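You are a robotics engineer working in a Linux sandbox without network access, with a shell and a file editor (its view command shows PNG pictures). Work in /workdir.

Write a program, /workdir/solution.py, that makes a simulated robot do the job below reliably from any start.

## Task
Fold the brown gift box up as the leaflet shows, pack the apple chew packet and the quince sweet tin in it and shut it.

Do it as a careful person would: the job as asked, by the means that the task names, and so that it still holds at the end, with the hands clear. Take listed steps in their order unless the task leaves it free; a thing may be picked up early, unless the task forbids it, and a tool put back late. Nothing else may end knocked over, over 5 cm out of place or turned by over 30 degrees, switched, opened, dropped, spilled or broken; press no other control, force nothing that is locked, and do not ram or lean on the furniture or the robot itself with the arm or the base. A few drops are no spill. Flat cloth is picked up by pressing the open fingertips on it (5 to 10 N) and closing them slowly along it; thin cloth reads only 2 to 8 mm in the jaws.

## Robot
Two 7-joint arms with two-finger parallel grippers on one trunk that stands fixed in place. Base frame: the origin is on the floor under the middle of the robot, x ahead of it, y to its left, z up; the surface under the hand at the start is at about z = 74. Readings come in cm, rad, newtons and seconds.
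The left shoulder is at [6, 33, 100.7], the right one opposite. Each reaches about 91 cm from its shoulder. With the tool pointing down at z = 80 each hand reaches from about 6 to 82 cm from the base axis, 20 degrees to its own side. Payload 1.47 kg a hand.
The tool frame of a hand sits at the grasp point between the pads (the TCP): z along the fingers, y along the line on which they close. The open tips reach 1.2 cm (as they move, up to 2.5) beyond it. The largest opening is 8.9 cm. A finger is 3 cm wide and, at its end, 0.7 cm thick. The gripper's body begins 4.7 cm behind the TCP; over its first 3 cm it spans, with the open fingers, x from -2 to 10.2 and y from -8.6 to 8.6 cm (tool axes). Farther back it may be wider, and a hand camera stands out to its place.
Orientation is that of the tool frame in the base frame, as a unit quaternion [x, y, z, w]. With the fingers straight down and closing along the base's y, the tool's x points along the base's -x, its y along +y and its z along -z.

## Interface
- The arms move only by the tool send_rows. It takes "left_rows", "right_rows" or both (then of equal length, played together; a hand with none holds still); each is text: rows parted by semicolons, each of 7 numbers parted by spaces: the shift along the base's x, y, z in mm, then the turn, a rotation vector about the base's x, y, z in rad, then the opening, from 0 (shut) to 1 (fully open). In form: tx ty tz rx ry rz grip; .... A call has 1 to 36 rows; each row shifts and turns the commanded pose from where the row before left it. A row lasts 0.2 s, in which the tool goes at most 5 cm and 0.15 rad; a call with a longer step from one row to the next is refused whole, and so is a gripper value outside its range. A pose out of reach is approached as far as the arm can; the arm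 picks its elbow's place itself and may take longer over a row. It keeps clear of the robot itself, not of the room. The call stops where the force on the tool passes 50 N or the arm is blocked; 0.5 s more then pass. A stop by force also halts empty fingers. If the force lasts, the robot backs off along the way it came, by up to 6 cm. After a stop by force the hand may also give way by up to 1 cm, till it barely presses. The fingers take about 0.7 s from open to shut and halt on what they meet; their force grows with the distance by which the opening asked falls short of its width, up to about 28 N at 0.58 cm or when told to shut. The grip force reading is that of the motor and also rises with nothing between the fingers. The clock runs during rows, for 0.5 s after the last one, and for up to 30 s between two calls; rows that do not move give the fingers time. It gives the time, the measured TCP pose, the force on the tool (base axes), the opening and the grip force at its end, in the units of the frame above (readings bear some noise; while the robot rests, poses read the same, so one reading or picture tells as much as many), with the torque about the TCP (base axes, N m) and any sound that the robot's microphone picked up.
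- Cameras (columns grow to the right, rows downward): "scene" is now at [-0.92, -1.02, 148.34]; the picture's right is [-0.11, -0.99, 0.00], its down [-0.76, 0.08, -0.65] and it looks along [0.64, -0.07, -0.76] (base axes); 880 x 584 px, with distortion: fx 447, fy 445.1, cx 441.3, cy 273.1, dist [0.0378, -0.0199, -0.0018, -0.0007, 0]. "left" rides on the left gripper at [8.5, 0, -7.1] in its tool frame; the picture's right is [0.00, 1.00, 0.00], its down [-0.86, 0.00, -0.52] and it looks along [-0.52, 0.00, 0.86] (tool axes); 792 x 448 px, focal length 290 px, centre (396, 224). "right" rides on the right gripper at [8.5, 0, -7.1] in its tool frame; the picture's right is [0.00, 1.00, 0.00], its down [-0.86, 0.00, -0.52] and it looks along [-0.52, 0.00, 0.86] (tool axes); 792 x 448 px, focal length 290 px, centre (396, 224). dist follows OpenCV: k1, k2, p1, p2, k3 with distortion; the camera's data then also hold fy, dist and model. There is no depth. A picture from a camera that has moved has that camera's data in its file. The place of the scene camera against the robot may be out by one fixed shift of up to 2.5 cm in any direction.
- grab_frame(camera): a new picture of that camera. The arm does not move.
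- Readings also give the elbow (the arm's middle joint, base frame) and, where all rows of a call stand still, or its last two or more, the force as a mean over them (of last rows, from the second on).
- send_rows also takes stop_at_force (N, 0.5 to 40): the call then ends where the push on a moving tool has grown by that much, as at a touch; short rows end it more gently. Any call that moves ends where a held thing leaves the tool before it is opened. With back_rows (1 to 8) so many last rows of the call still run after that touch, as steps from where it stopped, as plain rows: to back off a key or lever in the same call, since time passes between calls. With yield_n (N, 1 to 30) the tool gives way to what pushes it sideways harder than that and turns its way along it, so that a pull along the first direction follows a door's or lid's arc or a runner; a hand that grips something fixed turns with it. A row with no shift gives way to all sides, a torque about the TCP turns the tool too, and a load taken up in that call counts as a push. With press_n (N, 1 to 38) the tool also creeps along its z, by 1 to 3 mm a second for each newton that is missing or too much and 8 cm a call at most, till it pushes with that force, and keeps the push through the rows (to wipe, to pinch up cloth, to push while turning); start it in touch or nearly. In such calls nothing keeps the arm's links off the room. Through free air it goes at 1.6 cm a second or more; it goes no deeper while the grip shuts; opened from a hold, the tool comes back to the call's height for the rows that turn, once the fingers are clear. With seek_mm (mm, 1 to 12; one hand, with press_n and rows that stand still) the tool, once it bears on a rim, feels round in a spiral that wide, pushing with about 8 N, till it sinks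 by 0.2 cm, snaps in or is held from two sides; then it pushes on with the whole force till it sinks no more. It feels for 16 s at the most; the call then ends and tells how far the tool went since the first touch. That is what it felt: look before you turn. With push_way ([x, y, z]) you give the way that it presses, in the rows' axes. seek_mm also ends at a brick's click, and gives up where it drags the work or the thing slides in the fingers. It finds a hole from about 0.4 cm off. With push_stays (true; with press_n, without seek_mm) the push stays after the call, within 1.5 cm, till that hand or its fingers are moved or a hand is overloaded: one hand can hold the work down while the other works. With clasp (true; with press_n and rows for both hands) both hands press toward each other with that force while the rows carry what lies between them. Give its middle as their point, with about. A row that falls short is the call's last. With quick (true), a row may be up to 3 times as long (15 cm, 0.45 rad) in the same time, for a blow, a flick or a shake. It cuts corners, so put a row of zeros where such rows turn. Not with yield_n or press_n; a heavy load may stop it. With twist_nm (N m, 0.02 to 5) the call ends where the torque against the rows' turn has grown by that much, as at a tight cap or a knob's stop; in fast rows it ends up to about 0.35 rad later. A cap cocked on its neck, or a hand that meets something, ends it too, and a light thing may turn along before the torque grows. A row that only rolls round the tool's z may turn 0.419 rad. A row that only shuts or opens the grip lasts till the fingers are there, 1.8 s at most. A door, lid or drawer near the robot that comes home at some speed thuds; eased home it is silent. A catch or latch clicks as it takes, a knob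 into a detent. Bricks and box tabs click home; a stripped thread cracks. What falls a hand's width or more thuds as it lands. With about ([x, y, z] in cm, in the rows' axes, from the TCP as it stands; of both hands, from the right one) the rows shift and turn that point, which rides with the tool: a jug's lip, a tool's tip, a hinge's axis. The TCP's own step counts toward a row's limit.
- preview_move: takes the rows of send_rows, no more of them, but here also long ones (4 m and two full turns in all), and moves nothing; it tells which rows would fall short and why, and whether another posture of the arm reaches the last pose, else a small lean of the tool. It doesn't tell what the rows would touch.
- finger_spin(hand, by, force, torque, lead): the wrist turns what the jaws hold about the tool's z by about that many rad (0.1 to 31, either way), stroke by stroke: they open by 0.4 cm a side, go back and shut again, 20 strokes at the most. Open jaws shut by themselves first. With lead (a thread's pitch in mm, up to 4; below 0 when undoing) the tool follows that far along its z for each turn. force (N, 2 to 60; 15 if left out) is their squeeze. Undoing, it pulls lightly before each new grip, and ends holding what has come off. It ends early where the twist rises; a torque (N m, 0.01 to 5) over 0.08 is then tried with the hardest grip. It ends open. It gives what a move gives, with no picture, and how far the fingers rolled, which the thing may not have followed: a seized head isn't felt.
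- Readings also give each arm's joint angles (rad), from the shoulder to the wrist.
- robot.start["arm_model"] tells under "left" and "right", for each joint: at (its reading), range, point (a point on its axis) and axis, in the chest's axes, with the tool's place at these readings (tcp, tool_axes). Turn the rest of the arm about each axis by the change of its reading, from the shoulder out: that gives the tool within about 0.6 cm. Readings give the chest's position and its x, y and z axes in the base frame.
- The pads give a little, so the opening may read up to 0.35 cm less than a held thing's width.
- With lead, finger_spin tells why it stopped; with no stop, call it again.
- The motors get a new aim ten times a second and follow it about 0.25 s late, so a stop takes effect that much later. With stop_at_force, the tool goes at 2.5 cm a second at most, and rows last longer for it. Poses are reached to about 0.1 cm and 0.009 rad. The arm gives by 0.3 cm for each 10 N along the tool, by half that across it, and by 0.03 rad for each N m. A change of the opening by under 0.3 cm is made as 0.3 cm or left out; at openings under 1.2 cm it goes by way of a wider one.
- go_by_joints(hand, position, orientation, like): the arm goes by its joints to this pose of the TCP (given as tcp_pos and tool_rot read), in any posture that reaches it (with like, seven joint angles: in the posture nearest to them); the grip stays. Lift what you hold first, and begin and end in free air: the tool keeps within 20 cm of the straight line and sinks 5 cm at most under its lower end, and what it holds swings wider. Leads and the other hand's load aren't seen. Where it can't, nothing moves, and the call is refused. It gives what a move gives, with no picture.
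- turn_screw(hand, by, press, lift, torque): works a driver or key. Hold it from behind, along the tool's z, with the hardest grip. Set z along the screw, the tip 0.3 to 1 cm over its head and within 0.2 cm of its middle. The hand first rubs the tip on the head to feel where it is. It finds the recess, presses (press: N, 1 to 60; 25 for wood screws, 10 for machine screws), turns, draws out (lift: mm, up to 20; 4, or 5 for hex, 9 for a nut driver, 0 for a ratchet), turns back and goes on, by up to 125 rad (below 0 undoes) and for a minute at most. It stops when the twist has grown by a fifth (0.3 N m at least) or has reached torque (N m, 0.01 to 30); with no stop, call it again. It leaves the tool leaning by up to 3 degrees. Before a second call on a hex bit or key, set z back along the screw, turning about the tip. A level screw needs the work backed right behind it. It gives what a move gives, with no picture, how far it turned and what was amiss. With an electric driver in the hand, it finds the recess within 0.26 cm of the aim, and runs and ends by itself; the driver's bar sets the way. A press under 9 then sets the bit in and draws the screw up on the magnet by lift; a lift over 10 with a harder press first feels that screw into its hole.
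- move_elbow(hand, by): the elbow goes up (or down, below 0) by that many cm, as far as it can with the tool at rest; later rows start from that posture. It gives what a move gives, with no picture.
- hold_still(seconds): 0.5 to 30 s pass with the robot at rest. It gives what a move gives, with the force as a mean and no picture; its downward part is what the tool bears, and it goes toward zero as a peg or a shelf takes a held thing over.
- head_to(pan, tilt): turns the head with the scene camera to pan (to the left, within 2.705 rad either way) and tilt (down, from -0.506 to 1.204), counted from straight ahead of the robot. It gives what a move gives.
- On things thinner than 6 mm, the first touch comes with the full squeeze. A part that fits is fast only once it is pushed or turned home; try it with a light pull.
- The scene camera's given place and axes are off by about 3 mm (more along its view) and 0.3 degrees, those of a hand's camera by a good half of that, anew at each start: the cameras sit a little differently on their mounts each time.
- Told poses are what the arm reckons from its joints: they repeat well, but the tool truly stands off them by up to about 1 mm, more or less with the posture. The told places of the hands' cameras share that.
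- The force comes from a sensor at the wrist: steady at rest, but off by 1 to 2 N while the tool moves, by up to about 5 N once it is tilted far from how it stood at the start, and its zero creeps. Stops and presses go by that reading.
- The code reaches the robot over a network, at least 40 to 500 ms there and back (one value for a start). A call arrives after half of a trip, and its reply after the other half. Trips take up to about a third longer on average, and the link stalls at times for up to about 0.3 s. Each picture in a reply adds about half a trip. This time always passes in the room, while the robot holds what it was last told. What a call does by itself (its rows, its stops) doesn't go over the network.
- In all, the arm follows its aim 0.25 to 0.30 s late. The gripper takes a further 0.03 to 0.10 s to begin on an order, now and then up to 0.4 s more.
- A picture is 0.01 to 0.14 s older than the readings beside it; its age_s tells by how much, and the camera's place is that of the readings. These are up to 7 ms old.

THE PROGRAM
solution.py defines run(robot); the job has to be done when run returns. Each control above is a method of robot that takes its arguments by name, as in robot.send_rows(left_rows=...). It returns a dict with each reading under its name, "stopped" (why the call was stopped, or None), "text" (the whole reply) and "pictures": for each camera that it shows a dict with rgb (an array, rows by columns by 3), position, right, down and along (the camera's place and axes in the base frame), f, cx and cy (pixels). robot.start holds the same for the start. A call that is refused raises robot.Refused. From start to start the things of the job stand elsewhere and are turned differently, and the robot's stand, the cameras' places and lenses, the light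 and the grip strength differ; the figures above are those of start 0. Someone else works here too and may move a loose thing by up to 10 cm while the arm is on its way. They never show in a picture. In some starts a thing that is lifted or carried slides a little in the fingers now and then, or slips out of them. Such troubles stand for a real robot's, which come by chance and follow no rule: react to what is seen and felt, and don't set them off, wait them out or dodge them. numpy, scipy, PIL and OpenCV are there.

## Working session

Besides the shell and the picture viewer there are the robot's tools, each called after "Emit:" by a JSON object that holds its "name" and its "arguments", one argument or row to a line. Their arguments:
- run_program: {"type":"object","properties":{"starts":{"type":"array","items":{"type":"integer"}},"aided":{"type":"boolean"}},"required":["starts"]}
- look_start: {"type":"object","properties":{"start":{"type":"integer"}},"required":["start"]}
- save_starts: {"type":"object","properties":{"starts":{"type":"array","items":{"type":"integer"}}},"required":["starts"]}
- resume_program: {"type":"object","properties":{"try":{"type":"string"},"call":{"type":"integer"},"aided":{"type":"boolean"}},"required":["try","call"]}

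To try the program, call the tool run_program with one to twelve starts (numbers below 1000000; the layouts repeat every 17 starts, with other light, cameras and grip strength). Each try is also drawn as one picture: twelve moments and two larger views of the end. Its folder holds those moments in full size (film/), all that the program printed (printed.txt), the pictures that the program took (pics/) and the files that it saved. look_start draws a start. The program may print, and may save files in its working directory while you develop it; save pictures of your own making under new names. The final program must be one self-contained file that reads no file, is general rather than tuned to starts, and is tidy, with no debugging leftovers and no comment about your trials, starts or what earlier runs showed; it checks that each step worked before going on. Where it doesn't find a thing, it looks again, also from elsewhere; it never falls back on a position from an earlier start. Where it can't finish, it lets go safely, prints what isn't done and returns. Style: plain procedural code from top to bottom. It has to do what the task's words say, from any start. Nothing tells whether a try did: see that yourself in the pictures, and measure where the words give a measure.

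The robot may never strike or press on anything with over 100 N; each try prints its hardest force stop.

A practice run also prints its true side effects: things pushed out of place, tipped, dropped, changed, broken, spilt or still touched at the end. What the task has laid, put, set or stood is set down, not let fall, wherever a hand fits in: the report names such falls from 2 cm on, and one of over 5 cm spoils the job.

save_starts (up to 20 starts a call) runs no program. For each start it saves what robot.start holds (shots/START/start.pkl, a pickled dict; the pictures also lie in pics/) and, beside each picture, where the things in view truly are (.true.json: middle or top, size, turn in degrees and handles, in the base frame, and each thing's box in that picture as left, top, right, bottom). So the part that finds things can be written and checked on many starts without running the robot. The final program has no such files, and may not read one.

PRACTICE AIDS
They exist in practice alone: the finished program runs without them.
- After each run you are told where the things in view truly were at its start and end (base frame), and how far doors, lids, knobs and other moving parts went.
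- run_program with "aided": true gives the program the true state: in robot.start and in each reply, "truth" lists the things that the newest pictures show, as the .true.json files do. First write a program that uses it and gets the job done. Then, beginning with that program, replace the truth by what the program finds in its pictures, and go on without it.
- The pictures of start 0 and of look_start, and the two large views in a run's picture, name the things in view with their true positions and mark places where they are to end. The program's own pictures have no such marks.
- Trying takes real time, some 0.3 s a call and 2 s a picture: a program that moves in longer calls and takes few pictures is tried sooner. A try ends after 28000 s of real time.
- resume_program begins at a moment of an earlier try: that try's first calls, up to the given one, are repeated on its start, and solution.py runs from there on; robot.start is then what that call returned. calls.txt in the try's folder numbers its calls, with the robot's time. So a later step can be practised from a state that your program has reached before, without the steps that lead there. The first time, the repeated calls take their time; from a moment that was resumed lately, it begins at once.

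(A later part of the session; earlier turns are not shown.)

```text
            a, b = s.gn[c.geom1], s.gn[c.geom2]
            if (':' in a or ':' in b) and not (':' in a and ':' in b):
                f = np.zeros(6); mujoco.mj_contactForce(s.m, s.d, i, f); k = a.split('#')[0] + '>' + b.split('#')[0]; out[k] = out.get(k, 0) + f[0]
        return ' '.join('%s:%.1f' % kv for kv in out.items() if kv[1] > .3)
    def draw(s, eye, at, f=900, W=400, H=330):
        eye = np.array(eye, float); z = np.array(at) - eye; z /= np.linalg.norm(z); x = np.cross(z, Z); x /= np.linalg.norm(x); y = np.cross(z, x); C = np.stack([x, y, z])
        im = np.full((H, W, 3), 245, np.uint8); zb = np.zeros((H, W)); m, d = s.m, s.d; yy, xx = np.mgrid[:H, :W]; ids = np.full((H, W), -1)
        obj = [(np.array(boxp(s.edge, s.edge + 45, -40, 40, 72, 74), float), (170, 185, 200))]
        for n, col in s.cols.items():
            g = m.geom(n); k = g.dataid[0]; V = m.mesh_vert[m.mesh_vertadr[k]:m.mesh_vertadr[k] + m.mesh_vertnum[k]]
            obj.append(((V @ d.geom_xmat[g.id].reshape(3, 3).T + d.geom_xpos[g.id]) * 100, col))
        for i, (V, col) in enumerate(obj):
            Hh = ConvexHull(V); c = (V - eye) @ C.T
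            if c[:, 2].min() < 5: continue
            uv = c[:, :2] / c[:, 2:] * f + [W / 2, H / 2]
            for t, e in zip(Hh.simplices, Hh.equations):
                if e[:3] @ eye + e[3] <= 1e-6: continue
                a = np.clip(np.floor(uv[t].min(0)).astype(int), 0, [W, H]); b = np.clip(np.ceil(uv[t].max(0)).astype(int) + 1, 0, [W, H])
                if (b <= a).any(): continue
                k = np.zeros((b - a)[::-1], np.uint8); cv2.fillConvexPoly(k, ((uv[t] - a) * 16).astype(np.int32), 1, 8, 4); sl = np.s_[a[1]:b[1], a[0]:b[0]]
                nc = C @ e[:3]; iz = -(nc[0] * (xx[sl] - W / 2) / f + nc[1] * (yy[sl] - H / 2) / f + nc[2]) / (e[:3] @ eye + e[3]); iz = np.minimum(iz, 1 / c[t, 2].min())
                k = (k > 0) & (iz > zb[sl]); zb[sl][k] = iz[k]; ids[sl][k] = i; im[sl][k] = np.array(col) * (.7 + .3 * e[:3] @ [-.5, .33, .8])
        im[1:, 1:][(ids[1:, 1:] != ids[:-1, 1:]) | (ids[1:, 1:] != ids[1:, :-1])] //= 2
        return im
    def snap(s, tag='', views=((-70, -25, 45),), zc=8, f=900):
        c = s.d.body('base').xpos * 100 + [2, 0, zc]
        for v in views:
            im = s.draw(c + v, c, f); cv2.putText(im, tag, (4, 14), 0, .5, (200, 0, 0), 1); s.shots.append(im)
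    def sheet(s, path='tmp/rep.png', cols=4):
        if not s.shots: return
        a = s.shots + [s.shots[0] * 0] * (-len(s.shots) % cols)
        cv2.imwrite(path, np.vstack([np.hstack(a[i:i + cols]) for i in range(0, len(a), cols)])[:, :, ::-1])
BOX = {'front wall': (88, 128), 'back wall': (88, 144), **{h + n: v for h in ('left ', 'right ') for n, v in (('front ear', (89.5, 143)), ('back ear', (89.5, 143)), ('outer wall', (90, 90)), ('wall top', (90, 95)), ('inner wall', (90, 105)))}}
if __name__ == '__main__':
    sim = Sim(int(sys.argv[1]), **eval('dict(%s)' % (sys.argv[2] if len(sys.argv) > 2 else ''))); t = time.time()
    try: runpy.run_path('solution.py')['run'](sim)
    finally: sim.sheet(); print('sim %.0f s in %.0f s' % (sim.d.time, time.time() - t))
```

```bash
cd /workdir && wc -l main.py dev.py solution.py && sed -n 1,420p main.py
```

```text
  1096 main.py
    52 dev.py
  1148 solution.py
  2296 total
"""Fold the gift box, pack the packet and the tin in it, and shut it.

Lengths are in cm and angles in degrees. The box frame has its origin on the table under the middle of the
base panel, with u toward the lid, v to the left and z up. A pose is (position, rotation, opening).
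Folded card springs back, so each crease is bent well beyond its angle and held there a while.
"""
import re

import cv2
import numpy as np
from scipy.spatial.transform import Rotation

X, Y, Z = np.eye(3)
HANDS = ('left', 'right')
SIDE = {'left': 1, 'right': -1}
OTHER = {'left': 'right', 'right': 'left'}
TABLE = 74.0
FULLY_OPEN = 8.88
CAMERA_PLACE = np.array([8.5, 0, -7.1])
CAMERA_AXES = np.array([[0, 1, 0], [-.8555, 0, -.5178], [-.5178, 0, .8555]])
FINGERTIP = np.array([[x * i, y * j, z] for x, y, z in ((1.5, .47, 0), (.8, 1.25, -.7))
                      for i in (1, -1) for j in (1, -1)])

CARD = .28
MID = CARD / 2
FRONT_CREASE = np.array([-5.41, 0, MID])
BACK_CREASE = np.array([5.41, 0, MID])
LID_CREASE = np.array([5.41, 0, 6.25])
LID_LENGTH = 10.51
SIDE_CREASE = 8.84

GRID_X, GRID_Y = np.arange(30, 95, .1), np.arange(-60, 60, .1)
ITEM_HEIGHT = 1.8
ITEMS = {
    'apple chew packet': {'size': (11, 5.4), 'label': (10.2, 4.6), 'border': 'green', 'tints': (.12, .06, .02, -.02)},
    'quince sweet tin': {'size': (9.6, 5.6), 'label': (7.7, 4), 'border': 'yellow', 'tints': (.62, .47, .37, .3)}}

S = {}


# ---------------------------------------------------------------- geometry

def sin(degrees):
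    return np.sin(np.radians(degrees))


def cos(degrees):
    return np.cos(np.radians(degrees))


def unit(vector):
    return np.asarray(vector, float) / np.linalg.norm(vector)


def rot(axis, degrees):
    return Rotation.from_rotvec(unit(axis) * np.radians(degrees)).as_matrix()


def heading(vector):
    return np.degrees(np.arctan2(vector[1], vector[0]))


def require(condition, complaint):
    if not condition:
        raise RuntimeError(complaint)


# ---------------------------------------------------------------- model of the box, and pictures

def blank_panels():
    """The flat blank: name -> (parent, outline in the box frame, of which the first side is the crease)."""
    def mirrored(half):
        return [(half[0][0], -half[0][1])] + half + [(u, -v) for u, v in half[:0:-1]]
    panels = {
        'base': (None, mirrored([(-5.41, 8.84), (5.41, 8.84)])),
        'front': ('base', mirrored([(-5.41, -8.5), (-11.45, -8.5)])),
        'back': ('base', mirrored([(5.41, 8.5), (11.52, 8.5)])),
        'lid': ('back', mirrored([(11.52, 7.71), (22.03, 7.71)])),
        'flap': ('lid', mirrored([(22.03, 7.3), (25.6, 7.3), (27, 6.7), (27.6, 5.3)]))}
    ear = [(5.68, 8.5), (11.33, 8.5), (11.15, 11), (9.75, 13.5), (5.68, 13.5)]
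    wing = [(11.78, 7.71), (21.5, 7.71), (19.7, 13), (16.3, 13), (14.8, 12), (13.4, 10.7), (12.3, 9.4)]
    for h, s in SIDE.items():
        for name, parent, outline in (
                ('front ear', 'front', [(-u, v) for u, v in ear]), ('back ear', 'back', ear), ('wing', 'lid', wing),
                ('outer', 'base', [(-5.55, 8.84), (5.55, 8.84), (5.55, 14.94), (-5.55, 14.94)]),
                ('top', h + ' outer', [(-5.2, 14.94), (5.2, 14.94), (5.2, 15.63), (-5.2, 15.63)]),
                ('inner', h + ' top', [(-4.8, 15.63), (4.8, 15.63), (4.8, 21.7), (-4.8, 21.7)])):
            panels[h + ' ' + name] = (parent, [(u, v * s) for u, v in outline])
    return panels


PANELS = blank_panels()


def folded_panels(angles):
    """Each panel's outline and the normal of its inner face (box frame), with the creases at these angles."""
    frames, panels = {None: (np.eye(3), np.zeros(3))}, {}
    for name, (parent, outline) in PANELS.items():
        flat = np.array([(u, v, MID) for u, v in outline])
        a, b, c = flat[:3]
        T = rot((b - a) * np.cross(b - a, c - a)[2], angles.get(name, 0))
        R, p = frames[parent]
        R, p = frames[name] = R @ T, p + R @ (a - T @ a)
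        panels[name] = flat @ R.T + p, R[:, 2]
    return panels


def visible_edges(angles, eye, names):
    """Points on those edges of the named panels that this eye sees, and the edges' directions (box frame)."""
    panels = folded_panels(angles)
    points, ways, lifts = [], [], []
    for name in names:
        corners, normal = panels[name]
        creases = [panels[n][0][:2] for n, (parent, _) in PANELS.items() if parent == name]
        for i, (a, b) in enumerate(zip(corners, np.roll(corners, -1, 0))):
            if any(np.linalg.norm(np.cross([a - c, b - c], unit(d - c))) < .05 for c, d in creases):
                continue
            if i == 0 and abs(angles.get(name, 0)) < 20:
                continue
            way, lift = unit(b - a), MID * np.sign((eye - a) @ normal) * normal
            n = int(np.ceil(np.linalg.norm(b - a) / .5))
            points += [a + (b - a) * (k + .5) / n for k in range(n)]
            ways += [way] * n
            lifts += [lift] * n
    points, ways, lifts = np.reshape([points, ways, lifts], (3, -1, 3))
    rays = (eye - points) / np.linalg.norm(eye - points, axis=1, keepdims=True)
    seen = np.ones(len(points), bool)
    for corners, _ in panels.values():
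        sides = np.roll(corners, -1, 0) - corners
        normal = unit(np.cross(sides[0], sides[1]))
        t = (corners[0] - points) @ normal / (rays @ normal + 1e-9)
        inside = np.cross(sides, (points + t[:, None] * rays)[:, None] - corners) @ normal > 0
        seen &= ~(inside.all(1) & (t > .3))
    return (points + lifts)[seen], ways[seen]


def project(pic, points):
    axes = np.array([pic['right'], pic['down'], pic['along']])
    x, y, z = np.moveaxis((points - pic['position']) @ axes.T, -1, 0)
    x, y = x / np.maximum(z, 1), y / np.maximum(z, 1)
    k1, k2, p1, p2, k3 = pic.get('dist', np.zeros(5))
    r2 = np.minimum(x * x + y * y, 3)
    gain = 1 + r2 * (k1 + r2 * (k2 + r2 * k3))
    x, y = x * gain + 2 * p1 * x * y + p2 * (r2 + 2 * x * x), y * gain + 2 * p2 * x * y + p1 * (r2 + 2 * y * y)
    return np.stack([x * pic['f'] + pic['cx'], y * pic.get('fy', pic['f']) + pic['cy']], -1).astype(np.float32)


def edge_maps(pic):
    """For eight directions, how far each pixel of card or wood stands out as an edge; zero on all else."""
    log = np.log(pic['rgb'].astype(np.float32) + 10)
    warmth = cv2.GaussianBlur(log[..., 0] - log[..., 2], (0, 0), 1.2)
    brown = cv2.erode((warmth > .5 * np.quantile(warmth, .8)).astype(np.uint8), np.ones((5, 5)))
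    y, x = np.mgrid[-7:8, -7:8]
    maps = []
    for a in np.arange(8) * 22.5:
        along, across = x * cos(a) + y * sin(a), y * cos(a) - x * sin(a)
        step = cv2.filter2D(log, -1, across * np.exp(-across ** 2 / 1.6 - along ** 2 / 10))
        plain = sample = step[::4, ::4][brown[::4, ::4] > 0]
        for _ in range(4):
            whiten = np.linalg.cholesky(np.linalg.inv(np.cov(plain.T) + 1e-6 * np.eye(3))).astype(np.float32)
            size = np.linalg.norm(sample @ whiten, axis=1)
            plain = sample[size <= np.quantile(size, .75)]
        size = np.linalg.norm(step @ whiten, axis=2)
        edge = size / (size + 6) * brown
        level = cv2.GaussianBlur(edge, (0, 0), 6) / (cv2.GaussianBlur(np.float32(brown), (0, 0), 6) + 1e-3)
        maps.append((edge - level) * brown)
    return np.array(maps)


def edge_support(pic, points, ways, shifts, blur):
    """How well the picture bears out these edges (base frame), for each shift of them; blur is in cm."""
    if not len(points):
        return np.zeros(len(shifts))
    if 'edges' not in pic:
        pic['edges'] = {0: edge_maps(pic)}
    if blur not in pic['edges']:
        sigma = max(.8, blur * pic['f'] / np.linalg.norm(points.mean(0) - pic['position']))
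        pic['edges'][blur] = np.vstack([cv2.GaussianBlur(m, (0, 0), sigma) for m in pic['edges'][0]])
    dx, dy = (project(pic, points + .25 * ways) - project(pic, points - .25 * ways)).T
    direction = np.round(np.degrees(np.arctan2(dy, dx)) / 22.5) % 8
    x, y = np.moveaxis(project(pic, points + shifts[:, None]), -1, 0)
    rows = len(pic['rgb'])
    y = np.where((y > 0) & (y < rows - 1), y + direction * rows, -9).astype(np.float32)
    return cv2.remap(pic['edges'][blur], x.copy(), y, cv2.INTER_LINEAR) @ np.minimum(np.hypot(dx, dy), 2.5) / 2.5


def lineage(name):
    return [name] + lineage(PANELS[name][0]) if name else []


def fit_box(pic, C, R, span, turn, axes=(X, Y)):
    """The box's origin and axes, within span (along the axes) and turn of those given, and their support."""
    angles = S['angles']
    steady = [name for name in PANELS if all(angles.get(n, 0) in (0, 90) for n in lineage(name))]
    for step in (.6, .2, .06):
        points, ways = visible_edges(angles, R.T @ (pic['position'] - C), PANELS if step > .5 else steady)
        ticks = [np.arange(-round(span / step), round(span / step) + 1) * step] * 2
        ticks += [np.arange(-3, 4) * step * 2] * (len(axes) - 2)
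        shifts = np.stack(np.meshgrid(*ticks), -1).reshape(-1, len(axes)) @ np.array(axes)
        turns = [rot(Z, i * step * 3) @ R for i in range(-round(turn / step / 3), round(turn / step / 3) + 1)]
        support = np.array([edge_support(pic, C + points @ T.T, ways @ T.T, shifts, step / 2) for T in turns])
        i, j = np.unravel_index(support.argmax(), support.shape)
        C, R, span, turn = C + shifts[j], turns[i], 1.4 * step, 4 * step
    return C, R, support.max() + panel_support(pic, C, R, angles, PANELS)


def panel_support(pic, C, R, angles, names):
    points, ways = visible_edges(angles, R.T @ (pic['position'] - C), names)
    return edge_support(pic, C + points @ R.T, ways @ R.T, np.zeros((1, 3)), .2)[0]


def fit_crease(pic, C, R, name):
    """The angle of one crease; where the picture leaves it in doubt, angles near the expected one win."""
    moving = [n for n in PANELS if name in lineage(n)]
    trials = np.arange(-41 if name == 'lid' else -11, 97 if name in ('lid', 'back') else 131, 2)
    support = np.array([panel_support(pic, C, R, {**S['angles'], name: a}, moving) for a in trials])
    likely = np.exp(-((trials - S['angles'][name]) / 20) ** 2)
    return trials[(support * (1 + .4 * likely) + 1.5 * likely).argmax()]


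def overhead(pic, z):
    """The picture's log colours on the level plane at height z: rows along x, columns along y, 1 mm apart."""
    x, y = np.meshgrid(GRID_X, GRID_Y, indexing='ij')
    log = cv2.GaussianBlur(np.log(pic['rgb'].astype(np.float32) + 10), (0, 0), .7)
    pixels = project(pic, np.dstack([x, y, np.full_like(x, z)]))
    return cv2.remap(log, pixels, None, cv2.INTER_LINEAR, borderValue=(np.nan,) * 3)


def table_edge(pics):
    """The x at which the grey floor gives way to the wood."""
    plane = np.hstack([overhead(pic, TABLE)[:, abs(GRID_Y) < 45] for pic in pics])
    warmth = 2 * plane[..., 0] - plane[..., 2]
    rise = np.nan_to_num(np.clip(warmth[6:] - warmth[:-6], -.3, .3)).mean(1)
    rise = np.convolve(rise, np.hanning(9), 'same')
    return GRID_X[3 + rise[GRID_X[3:-3] < 56].argmax()]


def find_item(pic, name, level):
    """The middle and heading of an item that lies at this level, from its label or else its outline; or None."""
    item = ITEMS[name]
    red, green, blue = np.moveaxis(np.nan_to_num(overhead(pic, level + ITEM_HEIGHT)), -1, 0)
    tint = green - red if item['border'] == 'green' else (green - blue - .6 * (red - green)) * (red > green)
    shapes = []
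    for least in item['tints']:
        coloured = np.uint8(tint > least)
        blobs = cv2.findContours(cv2.dilate(coloured, np.ones((5, 5))), cv2.RETR_EXTERNAL, cv2.CHAIN_APPROX_SIMPLE)
        for hull in map(cv2.convexHull, blobs[0]):
            if 4000 < cv2.contourArea(hull) < 13000:
                inside = cv2.erode(cv2.fillConvexPoly(np.zeros_like(coloured), hull, 1), np.ones((7, 7)))
                label = cv2.morphologyEx(inside & (1 - coloured), cv2.MORPH_OPEN, np.ones((3, 3)))
                holes = cv2.findContours(label, cv2.RETR_EXTERNAL, cv2.CHAIN_APPROX_SIMPLE)[0]
                shapes += [(hole, item['label'], 0) for hole in holes]
                if label.sum() < .2 * inside.sum():
                    shapes.append((hull, np.add(item['size'], .7), .03))
    best, found = .16, None
    for outline, size, handicap in shapes:
        corners = cv2.boxPoints(cv2.minAreaRect(outline))[:, ::-1] / 10 + [GRID_X[0], GRID_Y[0]]
        short, long = sorted(np.diff(corners[:3], axis=0), key=np.linalg.norm)
        misfit = np.abs(np.linalg.norm([long, short], axis=1) / size - 1).max() + handicap
        if misfit < best:
            best, found = misfit, (np.array([*corners.mean(0), level]), heading(long))
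    return found


# ---------------------------------------------------------------- poses

def tool(camera_heading, lean=0, lean_heading=0):
    """Fingers down with the camera on that heading; then the hand leans over toward lean_heading."""
    return rot([-sin(lean_heading), cos(lean_heading), 0], lean) @ rot(Z, camera_heading) @ np.diag([1., -1, -1])


def side_tool(hand, lean):
    """The hand leans out to its own side, with the jaws closing along u."""
    return tool(-90 * SIDE[hand], lean, 90 * SIDE[hand])


def tip_reach(opening):
    """How far the fingertips stand beyond the TCP."""
    return np.sqrt(5.5 ** 2 - (opening / 2 - .9) ** 2) - 3.01


def in_base(point):
    return S['C'] + S['R'] @ point


def tips_at(point, R, opening=0):
    """The pose with the middle of the fingertips at this point; point and R are in the box frame."""
    return in_base(point - R[:, 2] * tip_reach(opening)), S['R'] @ R, opening


def pushing(crease, flat, upright, radius, angle, R):
    """Shut fingertips just behind a panel that points along flat at 0 degrees and along upright at 90."""
    normal = upright * cos(angle) - flat * sin(angle)
    point = crease + radius * (flat * cos(angle) + upright * sin(angle))
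    return tips_at(point - normal * ((FINGERTIP @ R.T @ normal).max() + MID), R)


def camera_over(eye, target, up=X):
    along = unit(np.subtract(target, eye))
    right = unit(np.cross(along, up))
    R = Rotation.from_matrix(np.stack([right, np.cross(along, right), along], 1) @ CAMERA_AXES).as_matrix()
    return eye - R @ CAMERA_PLACE, R, FULLY_OPEN


def shifted(pose, u=0, v=0, z=0):
    return pose[0] + S['R'] @ [u, v, z], pose[1], pose[2]


def drawn_back(pose, distance):
    return pose[0] - distance * pose[1][:, 2], pose[1], pose[2]


def opened(pose, opening):
    return pose[0], pose[1], opening


def turned(pose, point, axis, degrees):
    """The pose turned about a line that is given in the box frame."""
    T, point = rot(S['R'] @ axis, degrees), in_base(point)
    return point + T @ (pose[0] - point), T @ pose[1], pose[2]


# ---------------------------------------------------------------- moving the hands

def call(control, **arguments):
    S['reply'] = getattr(S['robot'], control)(**arguments)
    S['clicks'] += str(S['reply'].get('heard')).count('click')
    return S['reply']


def wait(seconds):
    call('hold_still', seconds=seconds)


def width(hand):
    return S['reply'][hand + '_width']


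def here(hand):
    return S['aim'][hand]


def take_reading_as_aim(hand):
    R = Rotation.from_quat(S['reply'][hand + '_tool_rot']).as_matrix()
    S['aim'][hand] = np.array(S['reply'][hand + '_tcp_pos'], float), R, here(hand)[2]


def go(hand, *poses, step=4.0, turn=.13, **options):
    """Go straight from pose to pose, by step cm and turn rad a row at most. Tells whether a touch ended it."""
    S['holds'].setdefault(hand, None)
    aims = [here(hand)]
    for p, R, opening in poses:
        p0, R0, _ = aims[-1]
        twist = Rotation.from_matrix(R @ R0.T).as_rotvec()
        n = int(np.ceil(max(1, np.linalg.norm(p - p0) / step - 1e-3, np.linalg.norm(twist) / turn - 1e-3)))
        aims += [(p0 + (p - p0) * t, Rotation.from_rotvec(twist * t).as_matrix() @ R0, opening)
                 for t in np.arange(1, n + 1) / n]
    batch, rest = aims[:37], aims[37:]
    rows = [(*(b[0] - a[0]) * 10, *Rotation.from_matrix(b[1] @ a[1].T).as_rotvec(), np.clip(b[2] / FULLY_OPEN, 0, 1))
            for a, b in zip(batch, batch[1:])]
    reply = call('send_rows', **{hand + '_rows': ';'.join(' '.join('%.5f' % x for x in row) for row in rows)}, **options)
    S['aim'][hand] = batch[-1]
    fell_short = any('out of reach' in key for key in reply)
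    if reply['stopped'] or fell_short:
        take_reading_as_aim(hand)
    if reply['stopped'] and 'left the tool' in reply['stopped']:
        row = re.search(r'row (\d+)', reply['stopped'])
        rest = aims[int(row.group(1)):] if row else aims[-1:]
    elif reply['stopped']:
        require('stop_at_force' in options, 'the %s hand was stopped' % hand)
        return True
    elif fell_short:
        require(np.linalg.norm(here(hand)[0] - batch[-1][0]) < 1.5, 'the %s hand could not reach' % hand)
    return bool(rest) and go(hand, *rest, step=step + .01, turn=turn + .001, **options)


def swing_and_twist(hand, R):
    """The tool's lean, as a rotation vector, and its camera's heading within the range of the last joint."""
    axis = np.cross(R[:, 2], Z)
    swing = axis / max(np.linalg.norm(axis), 1e-9) * np.arccos(np.clip(-R[2, 2], -1, 1))
    middle = -40 * SIDE[hand]
    return swing, (heading(Rotation.from_rotvec(-swing).as_matrix() @ R[:, 0]) - middle + 180) % 360 - 180 + middle


def travel(hand, *poses, **options):
    """Like go, for free air: the tool turns the way round that the last joint allows."""
    way = [here(hand)]
    for p, R, opening in poses:
        p0, (swing0, twist0), (swing, twist) = way[-1][0], swing_and_twist(hand, way[-1][1]), swing_and_twist(hand, R)
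        n = 1 + int(np.hypot(twist - twist0, np.degrees(np.linalg.norm(swing - swing0))) / 21)
        for t in np.arange(1, n + 1) / n:
            lean = Rotation.from_rotvec(swing0 + (swing - swing0) * t).as_matrix()
            way.append((p0 + (p - p0) * t, lean @ tool(twist0 + (twist - twist0) * t), opening))
    go(hand, *way[1:], **options)
    take_reading_as_aim(hand)


def go_elbow_up(hand, pose):
    """Go by the joints, into the plain posture with the elbow above the line from shoulder to hand."""
    p, R, _ = pose
    s = SIDE[hand]
    shoulder = -s * np.arctan2(p[1] - 33 * s, p[0] - 6)
    call('go_by_joints', hand=hand, position=p.tolist(), orientation=Rotation.from_matrix(R).as_quat().tolist(),
         like=[float(shoulder), -.2, 0, 2.2, 0, 1.2, float(shoulder + s * np.radians(swing_and_twist(hand, R)[1]))])
    S['holds'].setdefault(hand, None)
    take_reading_as_aim(hand)


def grip(hand, opening):
    go(hand, opened(here(hand), opening))


def press(hand, force):
    """Press straight down; the push stays until the hand is moved again."""
    go(hand, *[here(hand)] * 3, press_n=force, push_way=[0, 0, -1], push_stays=True)
    take_reading_as_aim(hand)
    S['pressing'].add(hand)


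def unload(hand):
```

```bash
cd /workdir && cat dev.py
```

```text
# ---- dev logging
import pickle, inspect, builtins, time, traceback
np.set_printoptions(precision=2, suppress=True, linewidth=200)
LOG = open('log.txt', 'w'); D = {'n': 0, 'calls': 0, 'seen': {}, 'margin': 9}
LIM = np.array([[-3.054, 3.054], [-2.02, 2.06], [-3.054, 3.054], [-0.05, 3.159], [-3.054, 3.054], [-1.658, 3.107], [-3.054, 3.054]])
def log(*a): builtins.print(*a, file=LOG, flush=True)
def print(*a): builtins.print(*a); log('PRINT', *a)
def truth(r):
    t = r.get('truth', []); return t.get('things', t) if isinstance(t, dict) else t
def short(n): return ''.join(w[0] for w in n.replace('wall', '').replace('lid wing', 'wing').replace('tuck flap', 'P').split())
def tline(T):
    return ' '.join(('%.1f,%.1f,%.0f' % (*a['centre'][:2], a['yaw'] + 90) + (' t%d' % a['tilt'] if a['tilt'] > 1 else '')) if a['name'] == 'brown gift box' else '%s=%.0f' % (short(a['name'][15:]), a['now']) for a in T if a['name'] == 'brown gift box' or 'now' in a and abs(a['now']) > 2.9)
def who():
    return '<'.join(f.function for f in inspect.stack(0)[2:8] if f.function not in ('go', 'call', '_call', 'attempt', 'run', '_run', '<module>', 'step'))[:40]
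_call = call
def call(control, **k):
    r = _call(control, **k); D['calls'] += 1
    D['seen'].update({a['name']: a for a in truth(r)})
    h = k.get('hand') or ('left' if 'left_rows' in k else 'right' if 'right_rows' in k else None)
    if h:
        q = np.array(r[h + '_joint angles']); m = np.minimum(q - LIM[:, 0], LIM[:, 1] - q)
        log('. %d %.0fs %s %s p%s F%s w%.2f g%.0f q%s | %s' % (D['calls'], r['clock'], who(), h[0], np.round(r[h + '_tcp_pos'], 1), np.round(r[h + '_force']), r[h + '_width'], r[h + '_grip_force'], q.round(1), tline(truth(r))))
        if m.min() < .1: log('LIMIT', who(), h, q)
    if r.get('heard'): log('HEARD', D['calls'], r['heard'])
    if r['stopped']: log('STOP', D['calls'], who(), r['stopped'][:70])
    for key in r:
        if 'reach' in key: log('REACH', D['calls'], who(), str(r[key])[:130])
    if control == 'grab_frame':
        D['n'] += 1; p = dict(r['pictures'][k['camera']]); p['rgb'] = cv2.imencode('.png', p['rgb'])[1]
        pickle.dump(dict(pics={k['camera']: p}, truth={a['name']: a for a in truth(r)}, seen=dict(D['seen']), S={n: v for n, v in S.items() if n not in ('robot', 'reply')}, where=who()), open('d%02d.pkl' % D['n'], 'wb'))
    return r
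_fit = fit_box
def fit_box(*a):
    f = _fit(*a); D.setdefault('fits', []).append('%.2f,%.2f,%.1f q%.0f' % (*f[0][:2], heading(f[1][:, 0]), f[2])); return f
_locate = locate
def locate(expected=None, camera='scene'):
    b = '%.2f,%.2f,%.1f' % (*S['C'][:2], heading(S['R'][:, 0])); D['fits'] = []
    try: return _locate(expected, camera)
    finally: log('LOC d%d' % D['n'], who(), 'was', b, 'fit', D['fits'][0], 'far', D['fits'][1].split()[1], {short(n): int(S['angles'][n]) for n in expected or {}}, '|', tline(truth(S['reply'])))
_find = find_item
def find_item(pic, name, level):
    f = _find(pic, name, level); t = D['seen'].get(name)
    log('ITEM d%d' % D['n'], name[:5], f and (f[0], round(f[1])), t and (t['centre'], t['yaw'])); return f
_attempt = attempt
def attempt(what, *a):
    log('STEP', what, 'call', D['calls'], '%.0fs' % S['reply']['clock'])
    pickle.dump({n: v for n, v in S.items() if n not in ('robot', 'reply')}, open('s%d.pkl' % D['calls'], 'wb'))
    ok = _attempt(what, *a)
    if what == 'finding the box' and ok: log('SURVEY', D['fits'], S['C'], heading(S['R'][:, 0]), S['edge'], S['scene error'][1], tline(D['seen'].values()))
    return ok
```

```bash
cd /workdir && sed -n 420,780p main.py
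```

```text
def unload(hand):
    if hand in S['pressing']:
        S['pressing'].remove(hand)
        travel(hand, shifted(here(hand), z=2.6), step=.7)


def park(hand):
    pose = np.array([48., 30 * SIDE[hand], 98]), side_tool(hand, 20), here(hand)[2]
    travel(hand, pose)
    try:
        go_elbow_up(hand, pose)
    except S['robot'].Refused:
        print('The %s arm keeps its posture.' % hand)
    del S['holds'][hand]


def release(hand):
    """Let go of whatever the hand holds, back out along the fingers and park."""
    if hand not in S['holds']:
        return
    held, S['holds'][hand] = S['holds'][hand], None
    if held == 'item':
        go(hand, shifted(here(hand), z=TABLE + 2.5 - here(hand)[0][2]), step=.3, stop_at_force=4)
    if held in ('front', 'side', 'item'):
        grip(hand, max(width(hand) + .8, 3.4 if held == 'front' else 2.4))
    unload(hand)
    if here(hand)[0][2] < TABLE + 22:
        go(hand, drawn_back(here(hand), 8), step=2.5)
    park(hand)


# ---------------------------------------------------------------- looking

def picture(camera):
    pic = dict(call('grab_frame', camera=camera)['pictures'][camera])
    if camera == 'scene':
        T, shift = S['scene error']
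        pic.update({axis: T @ pic[axis] for axis in ('right', 'down', 'along')}, position=T @ pic['position'] + shift)
    return pic


def locate(expected=None, camera='scene'):
    """Measure the box's pose and the creases whose expected angles are given. Tells whether the box had moved."""
    S['angles'].update(expected or {})
    pic = picture(camera)
    C, R, support = fit_box(pic, S['C'], S['R'], 1.8, 4)
    far = fit_box(pic, S['C'], S['R'], 13, 20)
    if far[2] > 1.3 * support:
        C, R, support = far
    require(support > 30, 'the box is not to be seen')
    for name in expected or {}:
        S['angles'][name] = fit_crease(pic, C, R, name)
    shift, turn = C - S['C'], heading(S['R'].T @ R[:, 0])
    gain = .5 if np.linalg.norm(shift) < .5 and abs(turn) < 2 else 1
    S['C'], S['R'] = S['C'] + gain * shift, rot(Z, gain * turn) @ S['R']
    return np.linalg.norm(shift) > 1 or abs(turn) > 4


def search_box():
    """Find the box, with a hand's camera where the scene camera fails."""
    for camera in ('scene',) + HANDS:
        if camera != 'scene':
            travel(camera, camera_over([52, 14 * SIDE[camera], 116], [55, 5 * SIDE[camera], TABLE]))
        try:
            return locate(camera=camera)
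        except RuntimeError:
            require(camera != HANDS[-1], 'the box is not to be found')
        finally:
            release(camera)


def approach(hand, *poses):
    """Travel up to the box, and make sure that it still stands where it did."""
    travel(hand, *poses)
    require(not locate(), 'the box has been moved')


def survey():
    """Find the blank and the table's edge, and work out the scene camera's error."""
    call('head_to', pan=0, tilt=.93)
    for x, z in ((55, 110), (59, 115), (51, 106)):
        for hand in sorted(HANDS, key=lambda h: here(h)[0][1] * SIDE[h]):
            go_elbow_up(hand, camera_over([x, 17 * SIDE[hand], z], [x + 2, 10 * SIDE[hand], TABLE]))
        pics = [picture(hand) for hand in HANDS]
        S['C'], S['R'], support = max((fit_box(pic, np.array([x, 0, TABLE]), np.eye(3), 17, 40) for pic in pics),
                                      key=lambda fit: fit[2])
        if support > 70:
            break
    require(support > 70, 'the flat box is not to be found')
    S['edge'] = table_edge(pics)
    S['home'] = np.array([max(54, S['edge'] + 7), 0, TABLE])
    S['sightings'] = {name: find_item(pics[0], name, TABLE) or find_item(pics[1], name, TABLE) for name in ITEMS}
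    release('left')

    # Half a turn of the wrist reverses the hand camera's own error, so two such views average it out.
    S['scene error'], pairs = (np.eye(3), np.zeros(3)), []
    spot = np.array([min(S['C'][0], 55), np.clip(S['C'][1], -8, 3), TABLE + 23])
    for camera_heading in (124, -56):
        travel('right', (spot, tool(camera_heading), FULLY_OPEN))
        near, scene = picture('right'), picture('scene')
        C, R, near_support = fit_box(near, S['C'], S['R'], 3, 5)
        c, r, support = fit_box(scene, C, R, 3.6, 2, (scene['right'], scene['down'], scene['along']))
        require(min(near_support, support) > 50, 'the flat box has been moved')
        pairs.append((*C, *c, heading(R[:, 0]), heading(r[:, 0])))
    mean = np.mean(pairs, 0)
    T = rot(Z, mean[6] - mean[7])
    S['C'], S['R'], S['scene error'] = mean[:3], rot(Z, mean[6]), (T, mean[:3] - T @ mean[3:6])


# ---------------------------------------------------------------- holding the box

def front_jaws(hand, angle, radius, low, high):
    """Jaws over the front wall's plane at this angle, with the pads at low and high off that plane."""
    T = rot(Y, angle - 90)
    point = FRONT_CREASE + [0, 3.6 * SIDE[hand], 0] + T @ [(low + high) / 2, 0, radius]
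    return tips_at(point, T @ side_tool(hand, 25), high - low)


def settle_front(hand, angle):
    """Lower the pinched front wall until its crease meets the table, which tells where the crease is."""
    S['holds'][hand], S['angles']['front'] = 'front', angle
    require(.12 < width(hand) < .65, 'the front wall is not in the jaws')
    touched = go(hand, shifted(here(hand), z=-1.2), step=.06, stop_at_force=3)
    u, _, z = S['R'].T @ (here(hand)[0] - in_base(FRONT_CREASE))
    if touched:
        S['C'] = in_base(X * np.clip(u + z * cos(angle) / sin(angle), -.5, .5))
        go(hand, shifted(here(hand), z=.12))


def hold_front(hand):
    if S['holds'].get(hand) == 'front':
        return
    release(hand)
    locate({'front': S['angles']['front']})
    plane = max(S['angles']['front'], 45)
    slant = sin(plane - S['angles']['front'])
    radius = 2.8 if plane > 55 else 3.6
    low = min(-6.1 * slant - .65, -1.7)
    wide = front_jaws(hand, plane, radius, low, low + 3.4)
    approach(hand, drawn_back(wide, 9))
    go(hand, drawn_back(wide, 4), wide, step=2)
    near = front_jaws(hand, plane, radius, -6.1 * slant - MID - .45, -radius * slant + MID + .45)
    shut = shifted(front_jaws(hand, plane, radius, 0, 0), z=.4)
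    go(hand, near, near, near, ((2 * near[0] + shut[0]) / 3, shut[1], 0), shut, shut, step=.7)
    settle_front(hand, plane)


def bend_front(hand, angle):
    start = S['angles']['front']
    turns = np.linspace(0, angle - start, 2 + int(abs(angle - start) / 6))[1:]
    go(hand, *[turned(here(hand), FRONT_CREASE + .1 * Z, Y, turn) for turn in turns])
    S['angles']['front'] = angle


def carry_home(hand):
    p, R, opening = here(hand)
    go(hand, (S['home'] + S['R'].T @ (p - S['C']), S['R'].T @ R, opening), step=1.5, turn=.05)
    S['C'], S['R'] = S['home'], np.eye(3)
    require(width(hand) > .12, 'the box has slipped out of the jaws')


def hold_flat_side(hand):
    """Press on the side wall while it still lies flat."""
    if S['holds'].get(hand) != 'flat':
        release(hand)
        pose = tips_at([0, 17.3 * SIDE[hand], CARD + 1.07], side_tool(hand, 40), 6)
        approach(hand, shifted(pose, z=8))
        go(hand, shifted(pose, z=.4))
        press(hand, 20)
        S['holds'][hand] = 'flat'


def astride(hand, height, opening, out=0):
    """Fingers on both faces of a side wall, leaning so that the palm is over the wall's top at this height."""
    R = tool(180, 38, 180)
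    palm = np.array([-3, (SIDE_CREASE + MID + out - opening / 2) * SIDE[hand], height])
    return in_base(palm - R @ [1.8, 0, -4.7]), S['R'] @ R, opening


def hold_side(hand):
    if S['holds'].get(hand) != 'side':
        release(hand)
        pose = astride(hand, 8.2, 3.5, 1.25)
        approach(hand, drawn_back(pose, 9))
        go(hand, pose, step=2.5)
        pinch_side(hand)


def pinch_side(hand):
    """Shut the jaws on the doubled side wall; its tabs may have to scrape over the floor first."""
    S['holds'][hand] = 'side'
    for _ in range(5):
        grip(hand, 0)
        if width(hand) > 1.3:
            wait(2.5)
        if width(hand) <= 1.3:
            break
        grip(hand, width(hand) + .5)
    require(.7 < width(hand) <= 1.3, 'the %s side wall is not doubled' % hand)


def bring_home():
    """Look for the box, and carry it back if it stands far from the place of work."""
    search_box()
    if S['angles'] and (np.linalg.norm(S['C'] - S['home']) > 2.5 or abs(heading(S['R'][:, 0])) > 6):
        hand = 'left' if S['C'][1] > 0 else 'right'
        (hold_side if S['angles'].get(hand + ' top') == 90 else hold_front)(hand)
        carry_home(hand)
        release(hand)


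# ---------------------------------------------------------------- front and back wall

def drag_to_edge(hand):
    """Slide the blank, by pressing on it, until its front wall overhangs the table's edge."""
    goal = np.array([S['edge'] + 7.6, 0, TABLE])
    pose = tips_at([.5, 0, CARD + .31], tool(0, 12), 7.5)
    approach(hand, shifted(pose, z=8))
    go(hand, shifted(pose, z=.4))
    press(hand, 9)
    for _ in range(4):
        locate()
        off = S['C'] - goal
        if abs(off[0]) < .4 and abs(off[1]) < 2.5 and abs(heading(S['R'][:, 0])) < 3:
            return press(hand, 15)
        p, R, opening = here(hand)
        go(hand, (goal + S['R'].T @ (p - S['C']), S['R'].T @ R, opening),
           step=1, turn=.04, press_n=9, push_way=[0, 0, -1])
        take_reading_as_aim(hand)
        S['C'], S['R'] = goal, np.eye(3)
    raise RuntimeError('the blank did not follow the hand')


def raise_front():
    """Fork the overhanging front wall, lift it, and carry the blank back onto the table by it."""
    if not S['angles']:
        drag_to_edge('right')
        way = [front_jaws('left', 45, r * cos(45 - a), -r * sin(45 - a) - MID, 4 - r * sin(45 - a) - MID)
               for a, r in np.linspace([-26, 5], [45, 4.2], 9)]
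        travel('left', shifted(way[0], -3, 4, 9), shifted(way[0], -3, 0, 1))
        go('left', way[0], step=1.5)
        go('left', *way[1:])
        S['angles']['front'] = 45
        shut = front_jaws('left', 45, 3, 0, 0)
        go('left', *[front_jaws('left', 45, r, -MID, gap - MID) for r, gap in ((3.8, 3), (3.3, 2), *[(3, 1.2)] * 3)],
           shut, shut)
        S['holds']['left'] = 'front'
        release('right')
        go('left', shifted(here('left'), z=.4))
        settle_front('left', 45)
    hold_front('left')
    carry_home('left')
    bend_front('left', 69)
    wait(3)
    bend_front('left', 45)
    release('left')
    locate({'front': 36})
    require(S['angles']['front'] > 20, 'the front wall has not come up')


def raise_back():
    """Tip the lid off the table by pressing the front wall down, get a finger under it and swing it up."""
    R = side_tool('right', 60)
    under = tips_at([17.3, -10.4, 2.5], R)
    travel('right', shifted(under, 0, -8, 10), shifted(under, 0, -6, 1))
    tipping = [tips_at([-3.91 - 4.3 * cos(a), 2, .33 + 4.3 * sin(a)], tool(180), 5) for a in (48, 36, 24, 12, 0)]
    approach('left', shifted(tipping[0], z=5))
    go('left', *tipping, step=1)
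    go('right', under)
    go('left', *tipping[::-1], shifted(tipping[0], z=3), step=1)
    on_base = tips_at([.3, 2, CARD + .63], tool(180, 25, 180), 5)
    travel('left', shifted(on_base, z=7), shifted(on_base, z=3.5))
    go('left', shifted(on_base, z=.2), step=.7)
    press('left', 18)
    way = [pushing(BACK_CREASE - 10.4 * Y, X, Z, 12.3, a, R) for a in np.linspace(22, 102, 19)]
    go('right', *way)
    wait(2)
    go('right', *way[:2:-1], shifted(way[3], v=-7))
    release('left')
    locate({'back': 46, 'front': 28})
    require(S['angles']['back'] > 30, 'the back wall has not come up')


def crease_front():
    hold_front('left')
    carry_home('left')
    bend_front('left', 128)
    wait(6)
    bend_front('left', 78)
    release('left')
    locate({'front': 74})
    require(S['angles']['front'] > 62, 'the front wall does not stay up')


def crease_back():
    """Push the lid far over the base, nearer and nearer to the back wall so that the lid's crease is spared."""
    hold_flat_side('left')
    keys = np.array([(42, 12, 9.6, 0), (80, 11, 9.6, 0), (112, 9.5, 9.6, 35), (120, 9, 6.8, 35), (130, 7.3, 6.8, 35),
                     (148, 7, 6.8, 25)])
    way = []
    for angle in (*range(35, 112, 7), *range(112, 149, 4)):
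        radius, v, pitch = [np.interp(angle, keys[:, 0], column) for column in keys.T[1:]]
        way.append(pushing(BACK_CREASE - v * Y, X, Z, radius, angle, rot(Y, pitch) @ side_tool('right', 60)))
    travel('right', shifted(way[0], 0, -8, 2))
    go('right', shifted(way[0], v=-3), *way)
    wait(7)
    go('right', *way[:4:-1], shifted(way[5], v=-8))
    locate({'back': 82, 'front': 74})
    require(S['angles']['back'] > 69, 'the back wall does not stay up')


# ---------------------------------------------------------------- ears and side walls

def push_flap_in(hand, way):
    """Swing an ear or a wing along this way, hold it there, and back out until it no longer follows."""
    s = SIDE[hand]
    travel(hand, shifted(way[0], 0, 7 * s, 2))
    go(hand, *way, step=2)
    wait(5)
    go(hand, *way[-2:7:-1], shifted(way[8], v=3 * s), shifted(way[8], 0, 12 * s, 2), step=2)


def fold_ears(hand):
    s = SIDE[hand]
    release(hand)
    hold_flat_side(OTHER[hand])
    for end in (-1, 1):
        crease = np.array([5.7 * end, 8.495 * s, 2.2])
        push_flap_in(hand, [pushing(crease, Y * s, -X * end, radius, angle, side_tool(hand, 60))
                            for angle, radius in np.linspace([-20, 4.3], [145, 3.8], 15)])
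    ears = {hand + ' front ear': 82, hand + ' back ear': 82}
    locate({'back': 80, 'front': 72, **ears})
    require(all(S['angles'][ear] > 60 for ear in ears), 'the %s ears do not stay in' % hand)


def side_jaws(hand, inner, lean, opening):
    """The inner fingertip's pad at this place (out, up), the other one farther out and lower."""
    out, up = np.add(inner, opening / 2 * np.array([cos(lean), -sin(lean)]))
    return tips_at([-.8, out * SIDE[hand], up], tool(180, lean, 90 * SIDE[hand]), opening)


def scooping(hand, angle, lean, opening):
    """The inner finger under the side wall, which stands straight at this angle."""
    crease, along, normal = np.array([[SIDE_CREASE, MID], [cos(angle), sin(angle)], [sin(angle), -cos(angle)]])
    back, up = np.array([[sin(lean), cos(lean)], [-cos(lean), sin(lean)]])
    if angle < 90 - lean:
        return side_jaws(hand, crease + 12.75 * along - 2.3 * back - 1.4 * up, lean, opening)
    depth = max(0, -.47 * up @ normal, -(1.25 * up + .7 * back) @ normal)
    return side_jaws(hand, crease + 10.5 * along + (depth + MID) * normal, lean, opening)


def rolling(hand, angle, outer_height, radius, lean=None):
    """One finger outside the upright outer wall, the other on the inner wall, rolled over by this angle."""
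    top = min(.6 * angle, 90)
    crease = np.array([SIDE_CREASE - .685 * sin(top), MID + 6.1 + .685 * cos(top)])
    inner = crease + radius * np.array([-sin(angle), cos(angle)]) + MID * np.array([cos(angle), sin(angle)])
    out, up = [SIDE_CREASE + MID, MID + outer_height] - inner
    return side_jaws(hand, inner, lean or heading([out, -up]), np.hypot(out, up))


def roll_side_over(hand):
```

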